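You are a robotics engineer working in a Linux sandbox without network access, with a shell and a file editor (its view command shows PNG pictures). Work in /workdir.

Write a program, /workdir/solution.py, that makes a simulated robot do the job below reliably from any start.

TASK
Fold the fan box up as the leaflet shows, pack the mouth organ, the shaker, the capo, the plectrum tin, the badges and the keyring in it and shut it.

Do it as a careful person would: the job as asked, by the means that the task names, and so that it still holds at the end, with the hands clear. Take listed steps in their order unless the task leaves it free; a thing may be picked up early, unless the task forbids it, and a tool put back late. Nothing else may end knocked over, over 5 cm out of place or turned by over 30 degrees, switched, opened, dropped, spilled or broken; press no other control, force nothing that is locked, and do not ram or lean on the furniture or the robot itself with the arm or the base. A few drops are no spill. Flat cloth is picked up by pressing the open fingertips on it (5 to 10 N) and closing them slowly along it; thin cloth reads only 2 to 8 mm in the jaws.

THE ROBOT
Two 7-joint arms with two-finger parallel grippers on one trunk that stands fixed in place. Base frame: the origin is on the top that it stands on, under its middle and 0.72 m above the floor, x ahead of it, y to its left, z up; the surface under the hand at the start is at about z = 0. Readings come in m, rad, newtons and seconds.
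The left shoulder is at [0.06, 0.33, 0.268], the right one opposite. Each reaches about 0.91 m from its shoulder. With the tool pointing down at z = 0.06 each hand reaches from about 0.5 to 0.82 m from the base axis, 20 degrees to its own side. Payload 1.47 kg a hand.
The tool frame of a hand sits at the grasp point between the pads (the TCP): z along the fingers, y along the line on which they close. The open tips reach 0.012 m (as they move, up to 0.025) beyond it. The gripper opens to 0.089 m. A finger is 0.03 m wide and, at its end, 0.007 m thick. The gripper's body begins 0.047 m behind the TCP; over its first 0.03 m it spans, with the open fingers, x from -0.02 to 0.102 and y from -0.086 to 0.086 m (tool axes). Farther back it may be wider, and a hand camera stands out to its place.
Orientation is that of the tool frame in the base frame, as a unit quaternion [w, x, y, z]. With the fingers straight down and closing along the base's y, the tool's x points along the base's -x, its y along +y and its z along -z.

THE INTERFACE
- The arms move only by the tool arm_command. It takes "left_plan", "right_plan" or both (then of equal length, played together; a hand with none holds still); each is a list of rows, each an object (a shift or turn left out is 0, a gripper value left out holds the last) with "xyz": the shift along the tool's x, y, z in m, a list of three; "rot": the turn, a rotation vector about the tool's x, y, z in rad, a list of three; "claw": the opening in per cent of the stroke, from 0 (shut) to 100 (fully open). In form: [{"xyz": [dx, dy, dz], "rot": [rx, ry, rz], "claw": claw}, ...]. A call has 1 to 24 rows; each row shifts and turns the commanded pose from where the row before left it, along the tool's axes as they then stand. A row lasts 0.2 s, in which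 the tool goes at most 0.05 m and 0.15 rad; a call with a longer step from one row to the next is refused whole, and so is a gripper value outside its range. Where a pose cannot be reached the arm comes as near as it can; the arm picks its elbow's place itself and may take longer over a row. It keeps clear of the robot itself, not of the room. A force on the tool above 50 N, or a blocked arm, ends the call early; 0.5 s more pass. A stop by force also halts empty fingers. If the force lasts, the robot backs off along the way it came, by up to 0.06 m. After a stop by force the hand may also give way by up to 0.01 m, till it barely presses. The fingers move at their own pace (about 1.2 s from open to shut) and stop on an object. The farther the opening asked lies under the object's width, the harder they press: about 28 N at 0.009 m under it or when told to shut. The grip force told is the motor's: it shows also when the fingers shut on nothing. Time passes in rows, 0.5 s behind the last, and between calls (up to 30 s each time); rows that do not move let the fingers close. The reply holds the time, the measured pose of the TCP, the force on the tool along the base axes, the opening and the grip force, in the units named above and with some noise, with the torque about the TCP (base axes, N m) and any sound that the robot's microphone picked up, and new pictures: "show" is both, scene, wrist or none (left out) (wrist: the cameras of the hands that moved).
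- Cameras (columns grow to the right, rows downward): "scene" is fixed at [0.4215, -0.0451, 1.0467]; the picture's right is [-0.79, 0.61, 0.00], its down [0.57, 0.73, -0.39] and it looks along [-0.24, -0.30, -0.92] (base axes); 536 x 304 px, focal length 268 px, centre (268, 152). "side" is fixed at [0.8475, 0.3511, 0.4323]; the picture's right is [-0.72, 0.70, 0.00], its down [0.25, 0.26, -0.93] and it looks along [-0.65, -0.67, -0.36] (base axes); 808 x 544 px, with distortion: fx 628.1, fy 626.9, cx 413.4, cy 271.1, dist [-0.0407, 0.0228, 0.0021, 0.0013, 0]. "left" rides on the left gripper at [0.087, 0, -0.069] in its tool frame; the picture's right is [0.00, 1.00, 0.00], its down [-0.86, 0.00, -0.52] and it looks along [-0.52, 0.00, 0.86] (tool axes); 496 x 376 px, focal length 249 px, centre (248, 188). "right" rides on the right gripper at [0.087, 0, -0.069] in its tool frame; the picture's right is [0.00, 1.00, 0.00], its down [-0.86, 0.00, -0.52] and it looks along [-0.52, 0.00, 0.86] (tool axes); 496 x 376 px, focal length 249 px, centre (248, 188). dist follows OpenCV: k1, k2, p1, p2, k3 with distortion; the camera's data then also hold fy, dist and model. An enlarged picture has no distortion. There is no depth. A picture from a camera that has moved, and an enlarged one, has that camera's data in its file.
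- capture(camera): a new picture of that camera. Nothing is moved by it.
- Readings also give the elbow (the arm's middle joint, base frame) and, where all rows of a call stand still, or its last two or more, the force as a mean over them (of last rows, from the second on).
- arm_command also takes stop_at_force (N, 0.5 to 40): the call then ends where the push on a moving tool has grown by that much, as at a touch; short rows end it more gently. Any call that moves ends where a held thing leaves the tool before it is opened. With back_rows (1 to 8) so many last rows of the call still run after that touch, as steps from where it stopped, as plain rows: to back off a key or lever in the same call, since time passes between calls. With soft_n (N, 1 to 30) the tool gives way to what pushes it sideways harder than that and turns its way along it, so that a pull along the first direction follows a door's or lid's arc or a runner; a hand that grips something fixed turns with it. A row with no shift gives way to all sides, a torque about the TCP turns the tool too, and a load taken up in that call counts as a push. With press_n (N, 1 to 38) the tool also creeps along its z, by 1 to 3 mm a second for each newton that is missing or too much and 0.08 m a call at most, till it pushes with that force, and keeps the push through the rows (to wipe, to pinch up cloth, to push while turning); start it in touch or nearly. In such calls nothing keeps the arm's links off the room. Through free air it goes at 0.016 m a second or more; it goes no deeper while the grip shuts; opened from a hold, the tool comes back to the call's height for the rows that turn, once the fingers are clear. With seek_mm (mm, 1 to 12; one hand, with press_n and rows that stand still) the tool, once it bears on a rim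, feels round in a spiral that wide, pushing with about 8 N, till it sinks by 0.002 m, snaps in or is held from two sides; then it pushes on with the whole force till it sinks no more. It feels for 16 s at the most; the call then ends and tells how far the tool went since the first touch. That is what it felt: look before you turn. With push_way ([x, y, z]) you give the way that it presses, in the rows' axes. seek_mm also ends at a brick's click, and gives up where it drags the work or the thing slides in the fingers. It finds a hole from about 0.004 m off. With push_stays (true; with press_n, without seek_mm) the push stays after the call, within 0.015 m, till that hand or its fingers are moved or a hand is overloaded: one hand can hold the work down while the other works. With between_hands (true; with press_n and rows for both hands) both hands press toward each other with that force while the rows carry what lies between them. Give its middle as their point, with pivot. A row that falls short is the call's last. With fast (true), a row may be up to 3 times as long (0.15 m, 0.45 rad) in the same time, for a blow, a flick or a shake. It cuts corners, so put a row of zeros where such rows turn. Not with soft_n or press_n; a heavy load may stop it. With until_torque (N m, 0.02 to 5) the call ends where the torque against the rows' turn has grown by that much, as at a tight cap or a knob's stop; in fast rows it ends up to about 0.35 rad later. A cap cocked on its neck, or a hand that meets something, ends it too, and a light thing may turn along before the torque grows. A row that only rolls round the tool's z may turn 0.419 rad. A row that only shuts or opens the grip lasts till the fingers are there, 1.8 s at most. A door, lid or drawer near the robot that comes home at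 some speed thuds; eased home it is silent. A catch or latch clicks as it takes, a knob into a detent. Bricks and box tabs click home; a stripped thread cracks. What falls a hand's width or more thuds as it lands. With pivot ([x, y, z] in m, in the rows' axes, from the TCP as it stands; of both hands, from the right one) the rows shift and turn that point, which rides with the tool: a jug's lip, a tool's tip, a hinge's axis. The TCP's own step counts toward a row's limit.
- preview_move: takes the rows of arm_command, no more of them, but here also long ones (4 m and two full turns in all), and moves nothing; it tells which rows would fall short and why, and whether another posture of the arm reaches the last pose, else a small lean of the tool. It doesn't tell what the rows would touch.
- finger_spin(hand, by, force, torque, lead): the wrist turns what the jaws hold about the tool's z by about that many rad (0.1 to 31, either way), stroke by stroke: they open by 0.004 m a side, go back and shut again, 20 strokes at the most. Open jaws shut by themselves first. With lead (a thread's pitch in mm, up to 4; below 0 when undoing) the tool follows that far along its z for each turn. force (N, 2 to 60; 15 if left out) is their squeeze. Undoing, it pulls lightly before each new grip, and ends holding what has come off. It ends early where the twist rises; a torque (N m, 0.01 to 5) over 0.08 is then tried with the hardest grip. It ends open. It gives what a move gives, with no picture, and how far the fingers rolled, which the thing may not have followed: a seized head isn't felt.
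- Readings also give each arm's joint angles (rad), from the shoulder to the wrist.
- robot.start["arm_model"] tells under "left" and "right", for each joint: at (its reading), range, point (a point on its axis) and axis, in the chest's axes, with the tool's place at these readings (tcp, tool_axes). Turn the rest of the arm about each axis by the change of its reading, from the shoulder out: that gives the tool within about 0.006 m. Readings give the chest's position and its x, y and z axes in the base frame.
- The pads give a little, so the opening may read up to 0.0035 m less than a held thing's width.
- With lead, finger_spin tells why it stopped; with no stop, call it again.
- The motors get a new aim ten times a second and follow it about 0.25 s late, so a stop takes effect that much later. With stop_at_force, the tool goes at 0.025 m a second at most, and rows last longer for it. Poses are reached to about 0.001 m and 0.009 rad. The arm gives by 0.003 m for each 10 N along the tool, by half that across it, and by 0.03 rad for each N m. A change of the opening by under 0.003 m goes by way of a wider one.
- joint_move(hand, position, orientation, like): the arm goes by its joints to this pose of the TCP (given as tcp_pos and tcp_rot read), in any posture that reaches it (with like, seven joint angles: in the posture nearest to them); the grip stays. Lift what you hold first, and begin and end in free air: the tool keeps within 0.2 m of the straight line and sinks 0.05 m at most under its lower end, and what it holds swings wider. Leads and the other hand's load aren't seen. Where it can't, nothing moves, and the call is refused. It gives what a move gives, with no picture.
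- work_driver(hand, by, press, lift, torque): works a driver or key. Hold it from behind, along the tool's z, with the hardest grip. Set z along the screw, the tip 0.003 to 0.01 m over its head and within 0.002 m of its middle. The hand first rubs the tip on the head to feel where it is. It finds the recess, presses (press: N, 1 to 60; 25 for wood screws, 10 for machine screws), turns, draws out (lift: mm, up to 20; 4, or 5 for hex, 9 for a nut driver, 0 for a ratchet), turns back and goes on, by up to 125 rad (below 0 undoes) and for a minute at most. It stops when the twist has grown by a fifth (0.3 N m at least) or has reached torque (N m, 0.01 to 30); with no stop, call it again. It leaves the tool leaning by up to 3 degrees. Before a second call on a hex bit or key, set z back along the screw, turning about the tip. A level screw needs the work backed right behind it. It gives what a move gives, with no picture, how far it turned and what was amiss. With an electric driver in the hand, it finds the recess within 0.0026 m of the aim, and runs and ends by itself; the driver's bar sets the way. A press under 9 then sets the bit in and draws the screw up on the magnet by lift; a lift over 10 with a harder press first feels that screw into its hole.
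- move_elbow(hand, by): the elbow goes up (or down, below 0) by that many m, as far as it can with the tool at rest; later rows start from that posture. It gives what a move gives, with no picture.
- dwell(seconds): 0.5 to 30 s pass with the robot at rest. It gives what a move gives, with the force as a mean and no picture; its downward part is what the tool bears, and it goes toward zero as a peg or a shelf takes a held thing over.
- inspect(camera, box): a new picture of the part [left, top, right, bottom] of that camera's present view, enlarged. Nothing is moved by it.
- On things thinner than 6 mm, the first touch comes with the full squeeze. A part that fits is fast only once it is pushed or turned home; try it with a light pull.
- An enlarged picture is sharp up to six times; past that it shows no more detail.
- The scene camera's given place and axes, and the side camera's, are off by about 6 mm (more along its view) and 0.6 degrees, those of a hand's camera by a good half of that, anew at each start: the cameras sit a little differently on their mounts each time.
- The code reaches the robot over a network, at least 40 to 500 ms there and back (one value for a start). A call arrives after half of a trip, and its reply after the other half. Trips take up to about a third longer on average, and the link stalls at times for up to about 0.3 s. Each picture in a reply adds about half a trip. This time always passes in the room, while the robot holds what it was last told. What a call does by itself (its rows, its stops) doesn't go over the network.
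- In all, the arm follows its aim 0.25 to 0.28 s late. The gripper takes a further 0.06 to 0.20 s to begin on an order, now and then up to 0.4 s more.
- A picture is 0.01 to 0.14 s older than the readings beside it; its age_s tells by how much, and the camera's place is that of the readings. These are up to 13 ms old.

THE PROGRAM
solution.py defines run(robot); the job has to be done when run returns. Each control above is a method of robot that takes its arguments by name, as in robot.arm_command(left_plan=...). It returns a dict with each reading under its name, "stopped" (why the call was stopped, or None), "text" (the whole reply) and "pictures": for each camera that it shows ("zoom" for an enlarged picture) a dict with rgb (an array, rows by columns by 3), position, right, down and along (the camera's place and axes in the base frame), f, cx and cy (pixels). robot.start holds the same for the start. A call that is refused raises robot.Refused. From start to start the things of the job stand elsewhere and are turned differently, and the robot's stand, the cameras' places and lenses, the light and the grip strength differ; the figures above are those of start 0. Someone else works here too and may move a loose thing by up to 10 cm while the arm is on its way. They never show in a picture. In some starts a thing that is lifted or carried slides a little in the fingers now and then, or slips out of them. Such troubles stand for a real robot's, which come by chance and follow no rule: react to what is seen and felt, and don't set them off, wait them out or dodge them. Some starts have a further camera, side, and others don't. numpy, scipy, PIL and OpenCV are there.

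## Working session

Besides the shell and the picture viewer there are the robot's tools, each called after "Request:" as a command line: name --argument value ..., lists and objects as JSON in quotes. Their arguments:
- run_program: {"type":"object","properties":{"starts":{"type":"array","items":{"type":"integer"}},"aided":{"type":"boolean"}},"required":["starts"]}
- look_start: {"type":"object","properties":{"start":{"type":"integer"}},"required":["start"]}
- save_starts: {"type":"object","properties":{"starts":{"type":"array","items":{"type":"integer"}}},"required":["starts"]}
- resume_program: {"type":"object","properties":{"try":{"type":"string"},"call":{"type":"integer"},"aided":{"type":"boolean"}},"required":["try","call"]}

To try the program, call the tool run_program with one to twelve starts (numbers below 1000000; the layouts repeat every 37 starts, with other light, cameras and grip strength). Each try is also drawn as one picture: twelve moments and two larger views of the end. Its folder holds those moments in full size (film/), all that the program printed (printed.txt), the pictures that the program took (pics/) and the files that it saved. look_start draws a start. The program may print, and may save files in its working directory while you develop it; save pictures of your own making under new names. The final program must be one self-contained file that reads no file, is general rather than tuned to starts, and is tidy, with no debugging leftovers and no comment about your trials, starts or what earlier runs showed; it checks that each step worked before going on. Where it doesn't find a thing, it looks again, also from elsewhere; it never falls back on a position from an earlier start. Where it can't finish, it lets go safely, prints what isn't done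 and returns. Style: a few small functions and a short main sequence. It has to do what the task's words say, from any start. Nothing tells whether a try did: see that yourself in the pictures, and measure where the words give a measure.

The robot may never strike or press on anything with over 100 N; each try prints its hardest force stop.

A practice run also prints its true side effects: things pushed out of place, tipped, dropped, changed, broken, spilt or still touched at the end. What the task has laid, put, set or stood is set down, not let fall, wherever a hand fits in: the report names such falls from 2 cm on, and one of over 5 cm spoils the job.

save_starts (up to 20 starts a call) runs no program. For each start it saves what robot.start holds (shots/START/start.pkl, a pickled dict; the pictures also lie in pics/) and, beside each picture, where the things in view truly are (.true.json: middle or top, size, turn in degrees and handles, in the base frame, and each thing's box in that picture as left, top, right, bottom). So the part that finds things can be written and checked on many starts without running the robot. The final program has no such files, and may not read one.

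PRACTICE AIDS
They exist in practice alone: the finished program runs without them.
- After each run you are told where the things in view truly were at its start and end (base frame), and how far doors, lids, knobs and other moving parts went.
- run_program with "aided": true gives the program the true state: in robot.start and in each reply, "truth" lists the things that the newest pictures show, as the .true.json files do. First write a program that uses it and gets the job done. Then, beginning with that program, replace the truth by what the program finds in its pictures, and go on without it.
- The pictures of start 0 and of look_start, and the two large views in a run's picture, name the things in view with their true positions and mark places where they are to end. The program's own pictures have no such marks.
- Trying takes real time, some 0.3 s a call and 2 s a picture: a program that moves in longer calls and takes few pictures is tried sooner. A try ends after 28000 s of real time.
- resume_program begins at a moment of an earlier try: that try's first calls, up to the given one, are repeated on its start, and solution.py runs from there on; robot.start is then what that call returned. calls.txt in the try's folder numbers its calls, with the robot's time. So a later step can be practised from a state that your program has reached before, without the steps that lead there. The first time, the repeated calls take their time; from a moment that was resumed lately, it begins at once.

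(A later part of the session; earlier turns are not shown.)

```bash
cd /workdir && cat dev/desk.py dev/bench.py
```

```text
# ---------------------------------------------------------------- seeing the desk and the things on it

WOOD, GREY = np.array([0.27, -0.43]), np.array([0.06, -0.08])
Item = namedtuple('Item', 'name size corner chroma slot')
ITEMS = [Item('mouth organ', (0.104, 0.03, 0.022), 0.001, (0.9, -0.22), (-0.055, 0.03, 90)),
         Item('shaker', (0.07, 0.034, 0.02), 0.005, (0.39, -0.45), (-0.002, -0.037, 90)),
         Item('capo', (0.074, 0.032, 0.017), 0.001, (0.13, -0.14), (-0.003, 0.043, 90)),
         Item('plectrum tin', (0.06, 0.035, 0.016), 0.005, (0.27, -1.05), (0.05, -0.038, 0)),
         Item('badges', (0.048, 0.048, 0.018), 0.024, (0.62, -0.62), (0.05, 0.03, 0)),
         Item('keyring', (0.046, 0.038, 0.019), 0.001, (0.11, -0.14), (-0.055, -0.051, 90))]
BOARD = (0.25, 0.21, 0.008)


def chroma(colour):
    return colour[..., ::2] - colour[..., 1:2]


def colour_cast(views, box):
    """How the wood round the flat blank looks to a camera, against how it looks in plain light."""
    ring = box.placed(EDGES + 0.02 * NORMALS, EDGE_PANEL)[None]
    return np.median(np.vstack([chroma(sample(view.colour, pixels))[view.sees(pixels) & (sample(view.teal, pixels) < 0)]
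                                for view in views for pixels in [view.project(ring)]]), 0) - WOOD


def edge_turns(image):
    """For each pixel, the way its edge runs, as cosine and sine of twice the angle; weak edges count less."""
    dx, dy = (np.atleast_3d(cv2.Sobel(image, cv2.CV_32F, *order)) / 8 for order in ((1, 0), (0, 1)))
    return np.stack([(dx * dx - dy * dy).sum(2), (2 * dx * dy).sum(2)], 2) / ((dx * dx + dy * dy).sum(2, keepdims=True) + 0.005)


def rectangle(size, corner, yaw, steps):
    """How deep the points of a square grid lie in a rectangle with round corners."""
    beyond = abs(grid(steps, steps) @ turn(Z, yaw))[..., :2] - np.array(size[:2]) / 2 + corner
    return corner - np.linalg.norm(beyond.clip(0), axis=2) - beyond.max(2).clip(None, 0)


def mean_under(image, stencil):
    weight = np.linalg.norm(np.atleast_3d(stencil), axis=2).sum()
    return cv2.matchTemplate(image.astype(np.float32), (stencil / weight).astype(np.float32), cv2.TM_CCORR)


def best_match(scores, points):
    """The highest of the scores, which are given for each turn, and the frame at which it is reached."""
    yaw = max(scores, key=lambda yaw: scores[yaw].max())
    i, j = np.add(np.unravel_index(scores[yaw].argmax(), scores[yaw].shape), (len(points) - len(scores[yaw])) // 2)
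    return scores[yaw].max(), Frame(*points[i, j, :2], yaw)


def find_item(view, item, near, reach, bottom, cell=0.0015):
    """How well, and where within reach of the point near, the item's outline and colour fit the view best."""
    k = int(np.hypot(*item.size[:2]) / 2 / cell) + 3
    inner, outer = (np.arange(-n, n + 1) * cell for n in (k, k + int(reach / cell)))
    points = grid(near[0] + outer, near[1] + outer, bottom + item.size[2])
    pixels = view.project(points)
    colour, clear, tint = sample(view.colour, pixels), view.sees(pixels), item.chroma - GREY
    seen = chroma(cv2.blur(colour, (2, 2))) - view.lens.cast - GREY
    off = seen - np.clip(seen @ tint / (tint @ tint), 0.6, 1.4)[..., None] * tint
    edges, alike = edge_turns(colour) * clear[..., None], np.exp(-np.sum(off ** 2, 2) / (0.015 + 0.03 * tint @ tint)) * clear
    scores = {}
    for yaw in range(0, 180 if item.size[0] > item.size[1] else 1, 3):
        depth = rectangle(item.size, item.corner, yaw, inner) / cell
        rim = edge_turns(depth.astype(np.float32)) * np.exp(-2.2 * depth ** 2)[..., None]
        scores[yaw] = mean_under(edges, rim) * (0.3 + 0.7 * mean_under(alike, abs(depth - 3) < 1.7))
    return best_match(scores, points)


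def find_board(wood, other):
    """A patch of the board's size with wood all round it."""
    depths = {yaw: rectangle(BOARD, 0, yaw, np.arange(-36, 37) * CELL) for yaw in range(0, 180, 3)}
    score, board = best_match({yaw: mean_under(other, depth > 0) * mean_under(wood, abs(depth + 0.012) < 0.008)
                               for yaw, depth in depths.items()}, DESK)
    if score < 0.4:
        raise Trouble('the board with the gifts is not to be seen')
    return board


def signed_distance(mask):
    """How deep each cell lies in the mask; below zero outside it."""
    inside, outside = (cv2.distanceTransform(m.astype(np.uint8), cv2.DIST_L2, 5) for m in (mask, ~mask))
    return CELL * (np.minimum(inside, 200) - np.minimum(outside, 200))


def patches(mask, narrowest, area):
    """The outlines, in cells, of the mask's larger parts."""
    solid = cv2.morphologyEx(mask.astype(np.uint8), cv2.MORPH_OPEN, np.ones([round(narrowest / CELL)] * 2, np.uint8))
    return [c for c in cv2.findContours(solid, cv2.RETR_EXTERNAL, cv2.CHAIN_APPROX_NONE)[0] if cv2.contourArea(c) * CELL ** 2 > area]


def filled(outlines):
    return cv2.drawContours(np.zeros(DESK.shape[:2], np.uint8), outlines, -1, 1, cv2.FILLED) > 0


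class Desk:
    """How deep each spot lies in the desk's top, in the gift board, and in the board or a standing leaflet."""

    def __init__(self, views, box):
        seen, light = np.zeros(DESK.shape[:2], bool), np.zeros(DESK.shape[:2])
        for view in views:
            pixels = view.project(DESK)
            colour = sample(cv2.blur(view.colour, (3, 3)), pixels)
            wood = np.linalg.norm(chroma(colour) - view.lens.cast - WOOD, axis=2) < 0.15
            seen |= view.sees(pixels)
            light = np.maximum(light, view.sees(pixels) * wood * np.exp(colour[..., 1]))
        lit = filled(patches(light > 0.45 * np.percentile(light[light > 0], 75), 0.025, 0.03))
        rows, columns = (np.flatnonzero(lit.sum(axis) * CELL > 0.08) for axis in (1, 0))
        top = np.zeros_like(lit)
        top[rows[0]:rows[-1] + 1, columns[0]:columns[-1] + 1] = True
        other = seen & (light == 0) & (cdist(DESK.reshape(-1, 3), box.points()[::2]).min(1).reshape(seen.shape) > 0.02)
        board = find_board(light > 0, other)
        self.top, self.middle_of_board = signed_distance(top), board.c
        self.board = signed_distance((abs(board.local(DESK)) < np.array(BOARD) / 2).all(2))
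        sheets = filled([cv2.convexHull(c) for c in patches(other & (self.top > 0.015) & (self.board < -0.03), 0.02, 0.008)])
        self.taken = np.maximum(self.board, signed_distance(sheets))
        feet = [DESK[i, j] for outline in patches(sheets, CELL, 0) for j, i in outline[::6, 0]]
        self.sheet_balls = np.array([[x + z / 2, y, z, 0.02] for x, y, _ in feet if 0.1 < x < 0.62
                                     for z in np.arange(0.02, 0.28, 0.04)]).reshape(-1, 4)
        self.board_balls = np.array([[*p, 0.033] for p in DESK[::7, ::7][self.board[::7, ::7] > 0.01]])

    @staticmethod
    def depth(field, points):
        """How deep the points lie in the top, the board or what is taken."""
        cells = np.round((np.asarray(points) - DESK[0, 0])[..., :2] / CELL).astype(int).clip(0, np.array(field.shape) - 1)
        return field[cells[..., 0], cells[..., 1]]


# ---------------------------------------------------------------- looking and making room

LENS = np.array([0.087, 0, -0.069])
ROOM, LEAST_ROOM = 0.015, 0.007
Step = namedtuple('Step', 'name panel plan act done choices', defaults=((),))


class Job:
    """Ways for the working hand, each a list of strokes, poses for the holding hand, and what speaks against each pair."""

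    def __init__(self, ways, holds=(), costs=0.0):
        self.ways, self.holds, self.costs = ways, holds, costs + np.zeros((len(ways), max(len(holds), 1)))


def view_poses(target, eye, o=None):
    """Poses of a hand whose camera looks from eye, clear of the fingers, at the target."""
    ray = unit(target - eye)
    aim = Rotation.from_rotvec(np.cross(ray, Z)).as_matrix()
    turns = [aim @ down(side, -side, 22) for side in (turn(Z, heading) @ X for heading in range(0, 360, 30))]
    return [Pose(eye - R @ LENS, R, o) for R in turns]


def alone(poses):
    return [[pose._replace(o=OPEN)] for pose in poses]


class Bench:
    """The robot at the desk, with what it knows of the desk, the box and the gifts."""

    def __init__(self, robot):
        self.arms, self.box, self.desk, self.places = Arms(robot), Box(0, 0, 0), None, {}
        self.planner, self.squared = self.arms.planner, set()
        self.lenses = {hand: Lens(np.zeros(6), np.zeros(2)) for hand in HANDS}

    def picture(self, hand):
        robot = [MAST] + [part for h in HANDS for part in (self.arms.balls(h), self.planner.arms[h].column(0.07))]
        return View(self.arms.call('capture', camera=hand)['pictures'][hand], self.lenses[hand], np.vstack(robot))

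    def view_from_above(self, target, height, hands=HANDS):
        poses = [pose for d in (0, 0.06) for pose in view_poses(target, target + [d, 0, height], OPEN)]
        plan = self.planner.alone(alone(poses), np.repeat([0, 0.005], 12), hands)
        self.arms.travel(plan.hand, poses[plan.index], plan.q)
        return self.picture(plan.hand)

    def overview(self, x):
        views = []
        for hand, side in zip(HANDS, (1, -1)):
            views += [self.view_from_above(np.array([x, side * y, 0]), 0.5, [hand]) for y in (0.58, 0.33, 0.05)]
            self.arms.park(hand)
        return views

    def views_of_box(self, avoid=()):
        """One picture from either hand, with the box lengthwise in it, and turned away from the views to avoid."""
        middle = self.box.points().mean(0) * [1, 1, 0]
        above = np.array([max(middle[0], 0.2), middle[1], self.arms.height + 0.18])
        sides = [[pose for d in (0, 0.08) for pose in view_poses(middle, above + [d, y, 0])] for y in (0.14, -0.14)]
        costs = [np.array([0.01 * abs(pose.R[:, 1] @ self.box.R[:, 0]) + 0.02 * tilt(pose) for pose in poses]) for poses in sides]
        for view, poses, cost in zip(avoid, sides, costs):
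            cost += [0.01 * pose.R[:, 1] @ view.picture['right'] for pose in poses]
        plans = self.planner.together(*map(alone, sides), np.add.outer(*costs))
        for hand in HANDS:
            self.arms.rise(hand)
        for plan, poses in zip(plans, sides):
            self.arms.travel(plan.hand, poses[plan.index], plan.q)
        return [self.picture(plan.hand) for plan in plans]

    def survey(self):
        """Finds the flat box, learns from it how the cameras sit and tint, and maps the desk."""
        for hand in HANDS:
            self.arms.shift(hand, (0.38 - self.arms.aim[hand].p[2]) * Z, step=0.04)
        for hand in HANDS:
            self.arms.park(hand)
        views = []
        for x in (0.28, 0.4, 0.2):
            views += self.overview(x)
            self.box = find_box(views, self.box)
            if agreement(views, self.box, 6) > 0.6:
                break
        else:
            raise Trouble('the flat box is not to be seen')
        self.arms.height = 0.2
        near = self.views_of_box()
        views += near + self.views_of_box(near)
        self.box = fit(views, self.box, mounts=[lens.mount for lens in self.lenses.values()], reaches=(12, 8, 4, 2, 2))
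        for lens in self.lenses.values():
            lens.cast[:] = colour_cast([view for view in views if view.lens is lens], self.box)
        self.desk = Desk(views, self.box)
        self.know(self.box)

    def know(self, box):
        self.box, self.arms.height = box, max(0.15, box.points()[:, 2].max() + 0.07)
        self.planner.things = np.vstack([self.desk.sheet_balls, self.desk.board_balls])

    def look(self, choices=()):
        """Finds the box again: first where it ought to be, then anywhere in view, then all over the desk."""
        views = self.views_of_box()
        box = find_folds(views, self.box, choices)
        for wide in (False, True):
            if agreement(views, box) < 0.6:
                views = views + self.overview(0.3) if wide else views
                box = max(box, find_folds(views, find_box(views, self.box), choices), key=partial(support, views))
        if agreement(views, box) < 0.45:
            raise Trouble('the box is not to be seen')
        self.know(box)

    def check(self, hand, reach):
        """Makes sure that the box is still where it was."""
        if agreement([self.picture(hand)], self.box, reach) < 0.35:
            raise Trouble('the box has been moved')

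    def approach(self, plan, pose, other_holds=False):
        """Brings the hand down to the pose, with a look at the box before and after."""
        self.arms.over(plan, pose, other_holds)
        self.check(plan.hand, 5)
        self.arms.lower(plan.hand, pose)
        self.check(plan.hand, 10)

    def plan(self, job, frame):
        """The working and the holding hand's plans for a job, were the box at this frame."""
        paths = [[frame.pose(pose) for pose in outline(way)] for way in job.ways]
        costs = np.array([0.03 * tilt(path[1]) + self.at_brink(path[2]) for path in paths])
        if not job.holds:
            return self.planner.alone(paths, costs + job.costs[:, 0]), None
        holds = [frame.pose(pose) for pose in job.holds]
        loose = self.desk.depth(self.desk.top, [pose.p for pose in holds]) < 0.025
        awry = np.array([0.03 * tilt(pose) + 0.025 * abs(pose.R[2, 1]) for pose in holds])
        return self.planner.together(paths, [[lifted(pose), pose] for pose in holds], job.costs + np.add.outer(costs, loose + awry))

    def at_brink(self, pose):
        """Whether a fingertip that is set on the desk might catch on its edge."""
        tips = pose.p + np.array([[0, side * pose.o / 2, tip(pose.o)] for side in (1, -1)]) @ pose.R.T
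        lowest = tips[tips[:, 2].argmin()]
        return bool(lowest[2] < 0.012 and -0.02 < self.desk.depth(self.desk.top, lowest) < 0.025)

    def leeway(self, frame):
        """How far the box at this frame is from tipping off the desk, from other things, and from the robot's feet."""
        points = frame.point(self.box.local(self.box.points()[::3]))
        corners = self.desk.depth(self.desk.top, frame.point(PANELS['floor'].corners))
        middles = self.desk.depth(self.desk.top, [frame.c, points.mean(0)])
        feet = cdist(points[:, :2], [(0, 0)] + [arm.foot[:2] for arm in self.planner.arms.values()]).min(0) - (0.045, 0.065, 0.065)
        return np.array([min(corners.min() + 0.04, middles.min() - 0.045), -self.desk.depth(self.desk.taken, points).max() - 0.012, feet.min()])

    def station(self, steps, patience):
        """The place to which the box can be slid that leaves the arms most room for all these steps, and that room."""
        grips, now = slide_grips(self.box), np.minimum(self.leeway(self.box) - (0.003, 0.003, 0.015), 0)
        frames = [Frame(x, y, self.box.yaw + turned) for x in np.arange(0.18, 0.41, 0.02) for y in np.arange(-0.28, 0.29, 0.04)
                  for turned in (range(-110, 111, 10) if walls(self.box) else [0])]
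        focus = np.mean([PANELS[step.panel].hinge for step in steps], 0) * 0.7
        frames.sort(key=lambda f: np.linalg.norm((f.point(focus) - 0.35 * X) * (1, 0.5, 0)) + 0.3 * apart(f, self.box))
        tried = []
        for frame in frames:
            if any(apart(frame, other) < 0.045 - room for room, other in tried) or self.leeway(frame).min() < 0:
                continue
            if all((self.leeway(between) >= now).all() for between in self.box.toward(frame, 9)[1:-1]):
                room = 1.0
                for plan in [step.plan for step in steps] + [lambda bench, goal: plan_slide(bench, grips, goal)]:
                    room = min(room, plan(self, frame)[0].room) if room > 0 else room
                tried.append((max(room, 0), frame))
                if room > 0.02 or len(tried) > patience:
                    break
        return max(tried, key=lambda t: t[0], default=(0, None))

    def make_room(self, steps, room):
        """Slides the box to where there is more room for the first step, if it can be also for the next ones; tells whether it did."""
        for some, patience, needed in ((steps[:3], 15, ROOM), (steps[:1], 60, max(room + 0.004, LEAST_ROOM))):
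            better, goal = self.station(some, patience)
            if better > needed:
                slide(self, slide_grips(self.box), goal)
                return True
        if room < LEAST_ROOM:
            raise Trouble('there is no place at which the arms have room for the %s' % steps[0].name)
        return False


def apart(frame, other):
    return np.linalg.norm(frame.c - other.c) + 0.003 * abs(frame.yaw - other.yaw)


def outline(way):
    """The few poses by which a way, a list of strokes, is judged."""
    return [lifted(way[0][0])] + [pose for stroke in way for pose in stroke[::max(1, (len(stroke) - 1) // 4)]]


def walls(box):
    """The walls that stand upright enough to be taken hold of."""
    upright = {'right side': box['right side'] > 70, 'left side': box['left side'] > 70,
               'front wall': box['front wall'] > 80 and box['rim'] + box['inner wall'] > 160}
    return [name for name in upright if upright[name]]


def wall_grips(names):
    return [Pose(PANELS[name].hinge - 0.003 * (name == 'front wall') * out + 0.052 * Z, turn(out, slant) @ down(camera * np.cross(Z, out)), 0.05)
            for name in names for out in [PANELS[name].out] for camera in (1, -1) for slant in (0, -20, 20)]


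def slide_grips(box):
    """The box is moved by a wall or, while it has none, by fingertips pressed on the middle of the blank."""
    return wall_grips(walls(box)) or holds([(0, 0.06)], X, np.ones((1, 3)))


def plan_slide(bench, grips, goal):
    paths = [[frame.pose(grip) for frame in bench.box.toward(goal, 13)] for grip in grips]
    plan = bench.planner.alone([outline([path]) for path in paths], 0.03 * np.array([tilt(grip) for grip in grips]))
    return plan, paths[plan.index]


def slide(bench, grips, goal):
    arms, (plan, path) = bench.arms, plan_slide(bench, grips, goal)
    arms.park(other_hand(plan.hand))
    bench.approach(plan, lifted(path[0], 0.04))
    if walls(bench.box):
        with arms.pinching(plan.hand, path[0].o):
            arms.go(plan.hand, [pose._replace(o=0) for pose in path[1:]])
    else:
        arms.press(plan.hand, path[0], -10 * Z)
        arms.shift(plan.hand, goal.c - bench.box.c, step=0.008)
    bench.box = bench.box.at(goal)
```

```bash
cd /workdir && cat dev/fold.py
```

```text
# ---------------------------------------------------------------- folding

RIM = np.array([[sx * 0.092, y, 0.048] for sx in (1, -1) for y in np.arange(-0.14, 0.141, 0.02)]
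               + [[sx * 0.0925, y, 0.04] for sx in (1, -1) for y in np.arange(0.18, 0.31, 0.02)]
               + [[sx * x, sy * 0.088, 0.047] for sx in (1, -1) for sy in (1, -1) for x in (0.045, 0.065, 0.085)])
BACK = np.array([[x, 0.0915, z] for x in np.arange(-0.09, 0.091, 0.03) for z in np.arange(0.04, 0.23, 0.03)])


def clears(pose, upright):
    """Whether knuckles, body and camera of the hand stay off these points of upright card."""
    return gap(pose.p + HAND[2:8, :3] @ pose.R.T, HAND[2:8, 3], upright, 0.005) > 0


def holds(points, away, upright=RIM):
    """Poses of shut fingertips on the card at the points, leaning roughly away from the work."""
    leans = [(away, 12), (away, 30)] + [(turn(Z, a) @ away, 30) for a in (-90, -45, 45, 90)]
    poses = [tips_at(np.r_[point[:2], CARD], down(turn(Z, a) @ X, *lean))
             for point in points for a in (0, 90, 180, 270) for lean in leans]
    return [pose for pose in poses if clears(pose, upright)]


def hold_and_reach(bench, job, push=-14 * Z):
    """One hand holds the card down; the other comes to the start of its way, which is returned.
    Should the step have to be done again, another way and another hold are preferred."""
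    arms, box, (work, hold) = bench.arms, bench.box, bench.plan(job, bench.box)
    way = [[box.pose(pose) for pose in stroke] for stroke in job.ways[work.index]]
    job.costs[work.index] += 0.004
    if hold:
        job.costs[:, hold.index] += 0.004
        pose = box.pose(job.holds[hold.index])
        bench.approach(hold, lifted(pose, 0.04))
        arms.press(hold.hand, pose, box.R @ push)
    else:
        arms.park(other_hand(work.hand))
    bench.approach(work, way[0][0], other_holds=bool(hold))
    return work.hand, way


def round_crease(first, last, r, last_r=None, out=0.0, z=0.0):
    """Pairs of distance out from a crease and height, on an arc round it."""
    return [(r * cos(a) + out, r * sin(a) + z) for r, a in zip(np.linspace(r, last_r or r, 9), np.linspace(first, last, 9))]


def scoop_job(name, width, along, inside, bend, o=0.05, first=32):
    """A pad meets the edge of a flat panel, lifts it by friction and bends it upright. Then the shut
    fingertips lay it over and take it down by its free edge."""
    hinge, out = PANELS[name].hinge, PANELS[name].out
    lift = [((width - 0.008) * cos(a), (width - 0.008) * sin(a)) for a in range(0, first + 1, 8)]
    sweep = [(width + 0.011, 0.025)] + round_crease(70, 128, width - 0.011, out=0.009, z=0.001)
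    sweep += [(width * cos(a) + 0.004, width * sin(a) - 0.0005) for a in (131, 141, 152, 163)]

    def way(start, R):
        strokes = [[tips_at(start + out * d + Z * z, R, o, out) for d, z in stroke]
                   for stroke in ([(width + 0.009, 0.006), (width + 0.009, 0)], lift, bend)]
        return strokes + [[tips_at(start + out * d + Z * z, R) for d, z in sweep]] * name.endswith(('side', 'wing'))
    side = np.cross(Z, out)
    starts = [hinge + abs(side) * s for s in along]
    ways = [way(start, turn(out, slant) @ down(camera * side, out, 6)) for start in starts for camera in (1, -1) for slant in (0, -25, 25)]
    poses = [holds([start - out * d for d in inside], -out) for start in starts]
    in_line = np.equal.outer(np.arange(len(ways)) // 6, [k for k, some in enumerate(poses) for _ in some])
    slanted = np.arange(len(ways))[:, None] % 3 > 0
    return Job(ways, sum(poses, []), ~in_line + 0.006 * slanted)


def push_edge(arms, hand, start, pose, inward, newtons):
    """Sets the pad on the desk and pushes it against the card's edge; returns how far past the pose it had to go."""
    idle, extra, sink = arms.force(hand), 0.0, 0.0025
    arms.go(hand, moved(start, -sink * Z), step=0.002, rest=2)
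    if arms.pose(hand).p[2] < start.p[2] - 0.0015:
        sink = 0.0005
        arms.go(hand, moved(start, -sink * Z))
    sink += 0.0002 * newtons * max(0, inward @ arms.to_shoulder(hand))
    for _ in range(4):
        arms.go(hand, moved(pose, inward * extra - sink * Z), step=0.004, rest=2)
        missing = newtons + (arms.force(hand) - idle) @ inward
        if missing < 2:
            break
        extra += min(missing / 1500, 0.005)
    return extra if missing < newtons / 2 else None


def lift_edge(arms, hand, hover, desk, lift, inward, newtons):
    """A first short lift leaves the edge off the desk, so that the pad can then take it from lower down."""
    for more in (0, 1, 3, 5):
        arms.settle(hand, hover)
        idle = arms.force(hand)
        extra = push_edge(arms, hand, desk, lift[0], inward, newtons + more)
        if extra is None:
            arms.shift(hand, 0.01 * Z)
            continue
        arms.go(hand, [moved(pose, inward * extra) for pose in lift[1:]], step=0.008, rest=2)
        lifting = (idle - arms.force(hand)) @ inward > 1.5
        arms.go(hand, [moved(lift[-1], -0.03 * inward), moved(hover, 0.02 * Z - 0.005 * inward)])
        if lifting:
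            return extra
    raise Trouble('the pad slips off the edge of the card')


def lay_over(arms, hand, sweep, out):
    """Card springs back by half, so the panel is bent as far as it goes."""
    arms.go(hand, [lifted(arms.aim[hand], 0.09), lifted(sweep[0], 0.09)._replace(o=None)])
    arms.grip(hand, 0)
    arms.go(hand, sweep[:-4])
    arms.follow(hand, sweep[-4:], out)
    for _ in range(4):
        if arms.force(hand)[2] < 16:
            arms.shift(hand, -0.003 * Z + 0.001 * arms.to_shoulder(hand), step=0.003, rest=2)
    arms.go(hand, moved(sweep[-4], 0.03 * Z - 0.01 * out), step=0.012)


def scoop(bench, job, name, newtons=17):
    arms, angle, out = bench.arms, bench.box[name], PANELS[name].out
    hand, ((hover, desk), lift, bend, *sweep) = hold_and_reach(bench, job, newtons * (0.35 * out - 1.8 * Z))
    inward = bench.box.R @ -out
    if angle < 38 or not sweep:
        extra = lift_edge(arms, hand, hover, desk, lift, inward, newtons) if angle < 8 else 0.004
        arms.go(hand, hover)
        arms.go(hand, [desk, moved(bend[0], inward * extra / 2)], step=0.005)
        arms.go(hand, [moved(pose, inward * extra / 2) for pose in bend[1:]], step=0.015, rest=2)
        arms.go(hand, [bend[-2], bend[-3]])
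    if sweep:
        lay_over(arms, hand, sweep[0], -inward)
    arms.rise(hand)


def against(point, push, R, off=0.0):
    """Shut fingertips at the back of an upright panel through the point, to be pushed that way."""
    thick = abs(push @ R[:, 0]) * 0.015 + abs(push @ R[:, 1]) * 0.01 + max(0, -push @ R[:, 2]) * (0.052 - point[2])
    return tips_at(point - push * (thick + CARD / 2 + off), R)


def ear_job(name):
    """Shut fingertips sweep an upright ear round its crease."""
    sx, sy = np.sign(PANELS[name].hinge[:2])

    def at(R, angle, off=0.0):
        along, across = sy * Y * cos(angle) - sx * X * sin(angle), -sx * X * cos(angle) - sy * Y * sin(angle)
        return against(np.array([sx * 0.0965, sy * 0.088, 0.015]) + along * 0.04, across, R, off)
    turns = [down(turn(Z, a) @ X, *lean) for a in (0, 90, 180, 270)
             for lean in [(X, 0)] + [(turn(Z, b) @ X, 20) for b in (0, 90, 180, 270)]]
    ways = [[[at(R, -65, 0.006)] + [at(R, angle) for angle in np.linspace(-45, 165, 20)]] for R in turns if R[2, 0] > -0.1]
    points = [(-sx * x, -sy * y) for x in (-0.03, 0.03) for y in (0.03, 0.115)]
    return Job(ways, holds(points, unit([-0.5 * sx, -sy, 0])))


def fold_ear(bench, job, name):
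    hand, (sweep,) = hold_and_reach(bench, job)
    bench.arms.go(hand, sweep[1:] + sweep[:10:-2])
    bench.arms.rise(hand)


def on_creases(start, lengths, angles, s, off):
    """The point s along the last panel and off outside it, in a chain of three creases from the floor's edge at start."""
    turned = np.cumsum([*angles, -90])
    y, z = np.array([*lengths, s, off]) @ np.column_stack([cos(turned), sin(turned)])
    return np.array([0, start + np.sign(start) * y, CARD / 2 + z])


def on_front(wall, rim, inner, s):
    return on_creases(-0.0915, (0.051, 0.0065), (wall, rim, inner), s, 0)


def on_lid(wall, lid, flap, s, off=0.0):
    return on_creases(0.0915, (0.051, 0.1731), (wall, lid, flap), s, off)


def leaning(camera, slant, lean):
    """Fingers that close along the box's y, slanted toward its side and leaning toward its front."""
    return turn(X, lean) @ turn(Y, slant) @ down(camera * X)


def finger_at(point, side, R, o):
    """The pose with the tip of the finger toward the box's front (side -1) or back (side 1) at the point."""
    return Pose(point - R @ [0, side * np.sign(R[1, 1]) * o / 2, tip(o)], R, o)


def curl_job():
    """The hand holds the inner wall and takes the three front creases through these angles."""
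    states = ((42, 17, 5), (35, 35, 20), (28, 55, 32), (25, 65, 39), (22, 75, 45))
    return Job([[[Pose(on_front(*state, 0.043), leaning(camera, slant, 90 - sum(state)), 0.07) for state in states]]
                for camera in (1, -1) for slant in (0, -20, 20)])


def curl(bench, job, name):
    hand, (path,) = hold_and_reach(bench, job)
    with bench.arms.pinching(hand, 0.05):
        bench.arms.go(hand, [pose._replace(o=0) for pose in path[1:] + path[-2:0:-1]])
    bench.arms.rise(hand)


def square_job(name):
    return Job([[[moved(grip, -0.008 * Z)] * 2] for grip in wall_grips([name])])


def square(bench, job, name):
    """A pinch leaves the side upright."""
    hand, ((grip, _),) = hold_and_reach(bench, job)
    with bench.arms.pinching(hand, grip.o):
        bench.squared.add(name)
    bench.arms.rise(hand)


def lock_job():
    """The outer fingertip stands the wall up while the inner one rolls the inner wall over the ears and down."""
    reach = [(0.105, 0.035, 50, 0.05), (0.05, 0.04, 50, 0.05), (0.022, 0.045, 50, 0.05)]
    roll = [(0.004, 0.046 - 0.001 * k, 50 - 10 * k, 0.05 - 0.0036 * k) for k in range(6)]
    roll += [(0.003, z, 0, o) for z, o in ((0.037, 0.028), (0.033, 0.025), (0.028, 0.024), (0.022, 0.024), (0.016, 0.024))]
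    pinch = [(0.009, 0.02, -10, 0.03), (0.009, 0.02, -10, 0.014)]
    ways = [[[finger_at(np.array([0, -0.0915 - d, z]), -1, leaning(camera, slant, lean), o) for d, z, lean, o in stroke]
             for stroke in (reach, roll, pinch)] for camera in (1, -1) for slant in (0, -12, 12)]
    return Job(ways, holds([(x, y) for x in (-0.03, 0.03) for y in (0.04, 0.115)], Y))


def lock(bench, job, name):
    """Rolls the front over the ears, pinches the inner wall home and presses the rim till the tabs click."""
    arms, box, (hand, (reach, roll, pinch)) = bench.arms, bench.box, hold_and_reach(bench, job)
    if 'front wall' in walls(box):
        arms.go(hand, [lifted(reach[0], 0.12), lifted(pinch[0], 0.1)])
    else:
        arms.heard.clear()
        arms.go(hand, reach)
        arms.follow(hand, roll, box.R @ Y)
    arms.go(hand, pinch[0])
    arms.rise(other_hand(hand))
    arms.go(hand, [Pose((pinch[0].p + pinch[1].p) / 2, pinch[1].R, 0.02), pinch[1]], rest=2)
    with arms.pinching(hand, 0.03):
        rim = Pose(box.point([0, -0.086, 0.055]) - pinch[1].R[:, 2] * tip(0), pinch[1].R, 0)
    arms.go(hand, lifted(pinch[1], 0.1)._replace(o=0.03))
    arms.grip(hand, 0)
    arms.press(hand, rim, -12 * Z)
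    arms.rise(hand)


def back_job():
    """Held by its flap, the lid has its crease broken and then draws the back wall up."""
    states = [(0, 0, 0), (1, 12, 4), (2, 24, 8), (3, 36, 12), (15, 28, 12), (30, 20, 14), (45, 14, 18), (60, 12, 25),
              (74, 10, 32), (87, 10, 40), (96, 10, 46)]
    paths = [[Pose(on_lid(wall, lid, 90 + lean - wall - lid, 0.042), leaning(camera, slant, lean), 0) for wall, lid, lean in states]
             for camera in (1, -1) for slant in (0, -20, 20)]
    ways = [[[moved(path[0], 0.012 * Y)._replace(o=0.085)], path] for path in paths]
    return Job(ways, holds([(x, y) for x in (-0.035, 0.035) for y in (0, 0.025)], -Y, np.vstack([RIM, BACK])))


def raise_back(bench, job, name):
    arms, (hand, (_, path)) = bench.arms, hold_and_reach(bench, job, -20 * Z)
    arms.go(hand, path[0]._replace(o=0.03), step=0.003)
    arms.height = 0.29
    with arms.pinching(hand, 0.085):
        arms.go(hand, path[1:], step=0.012, rest=2)
        arms.go(hand, path[-2:5:-1], step=0.02)
    arms.rise(hand)
```

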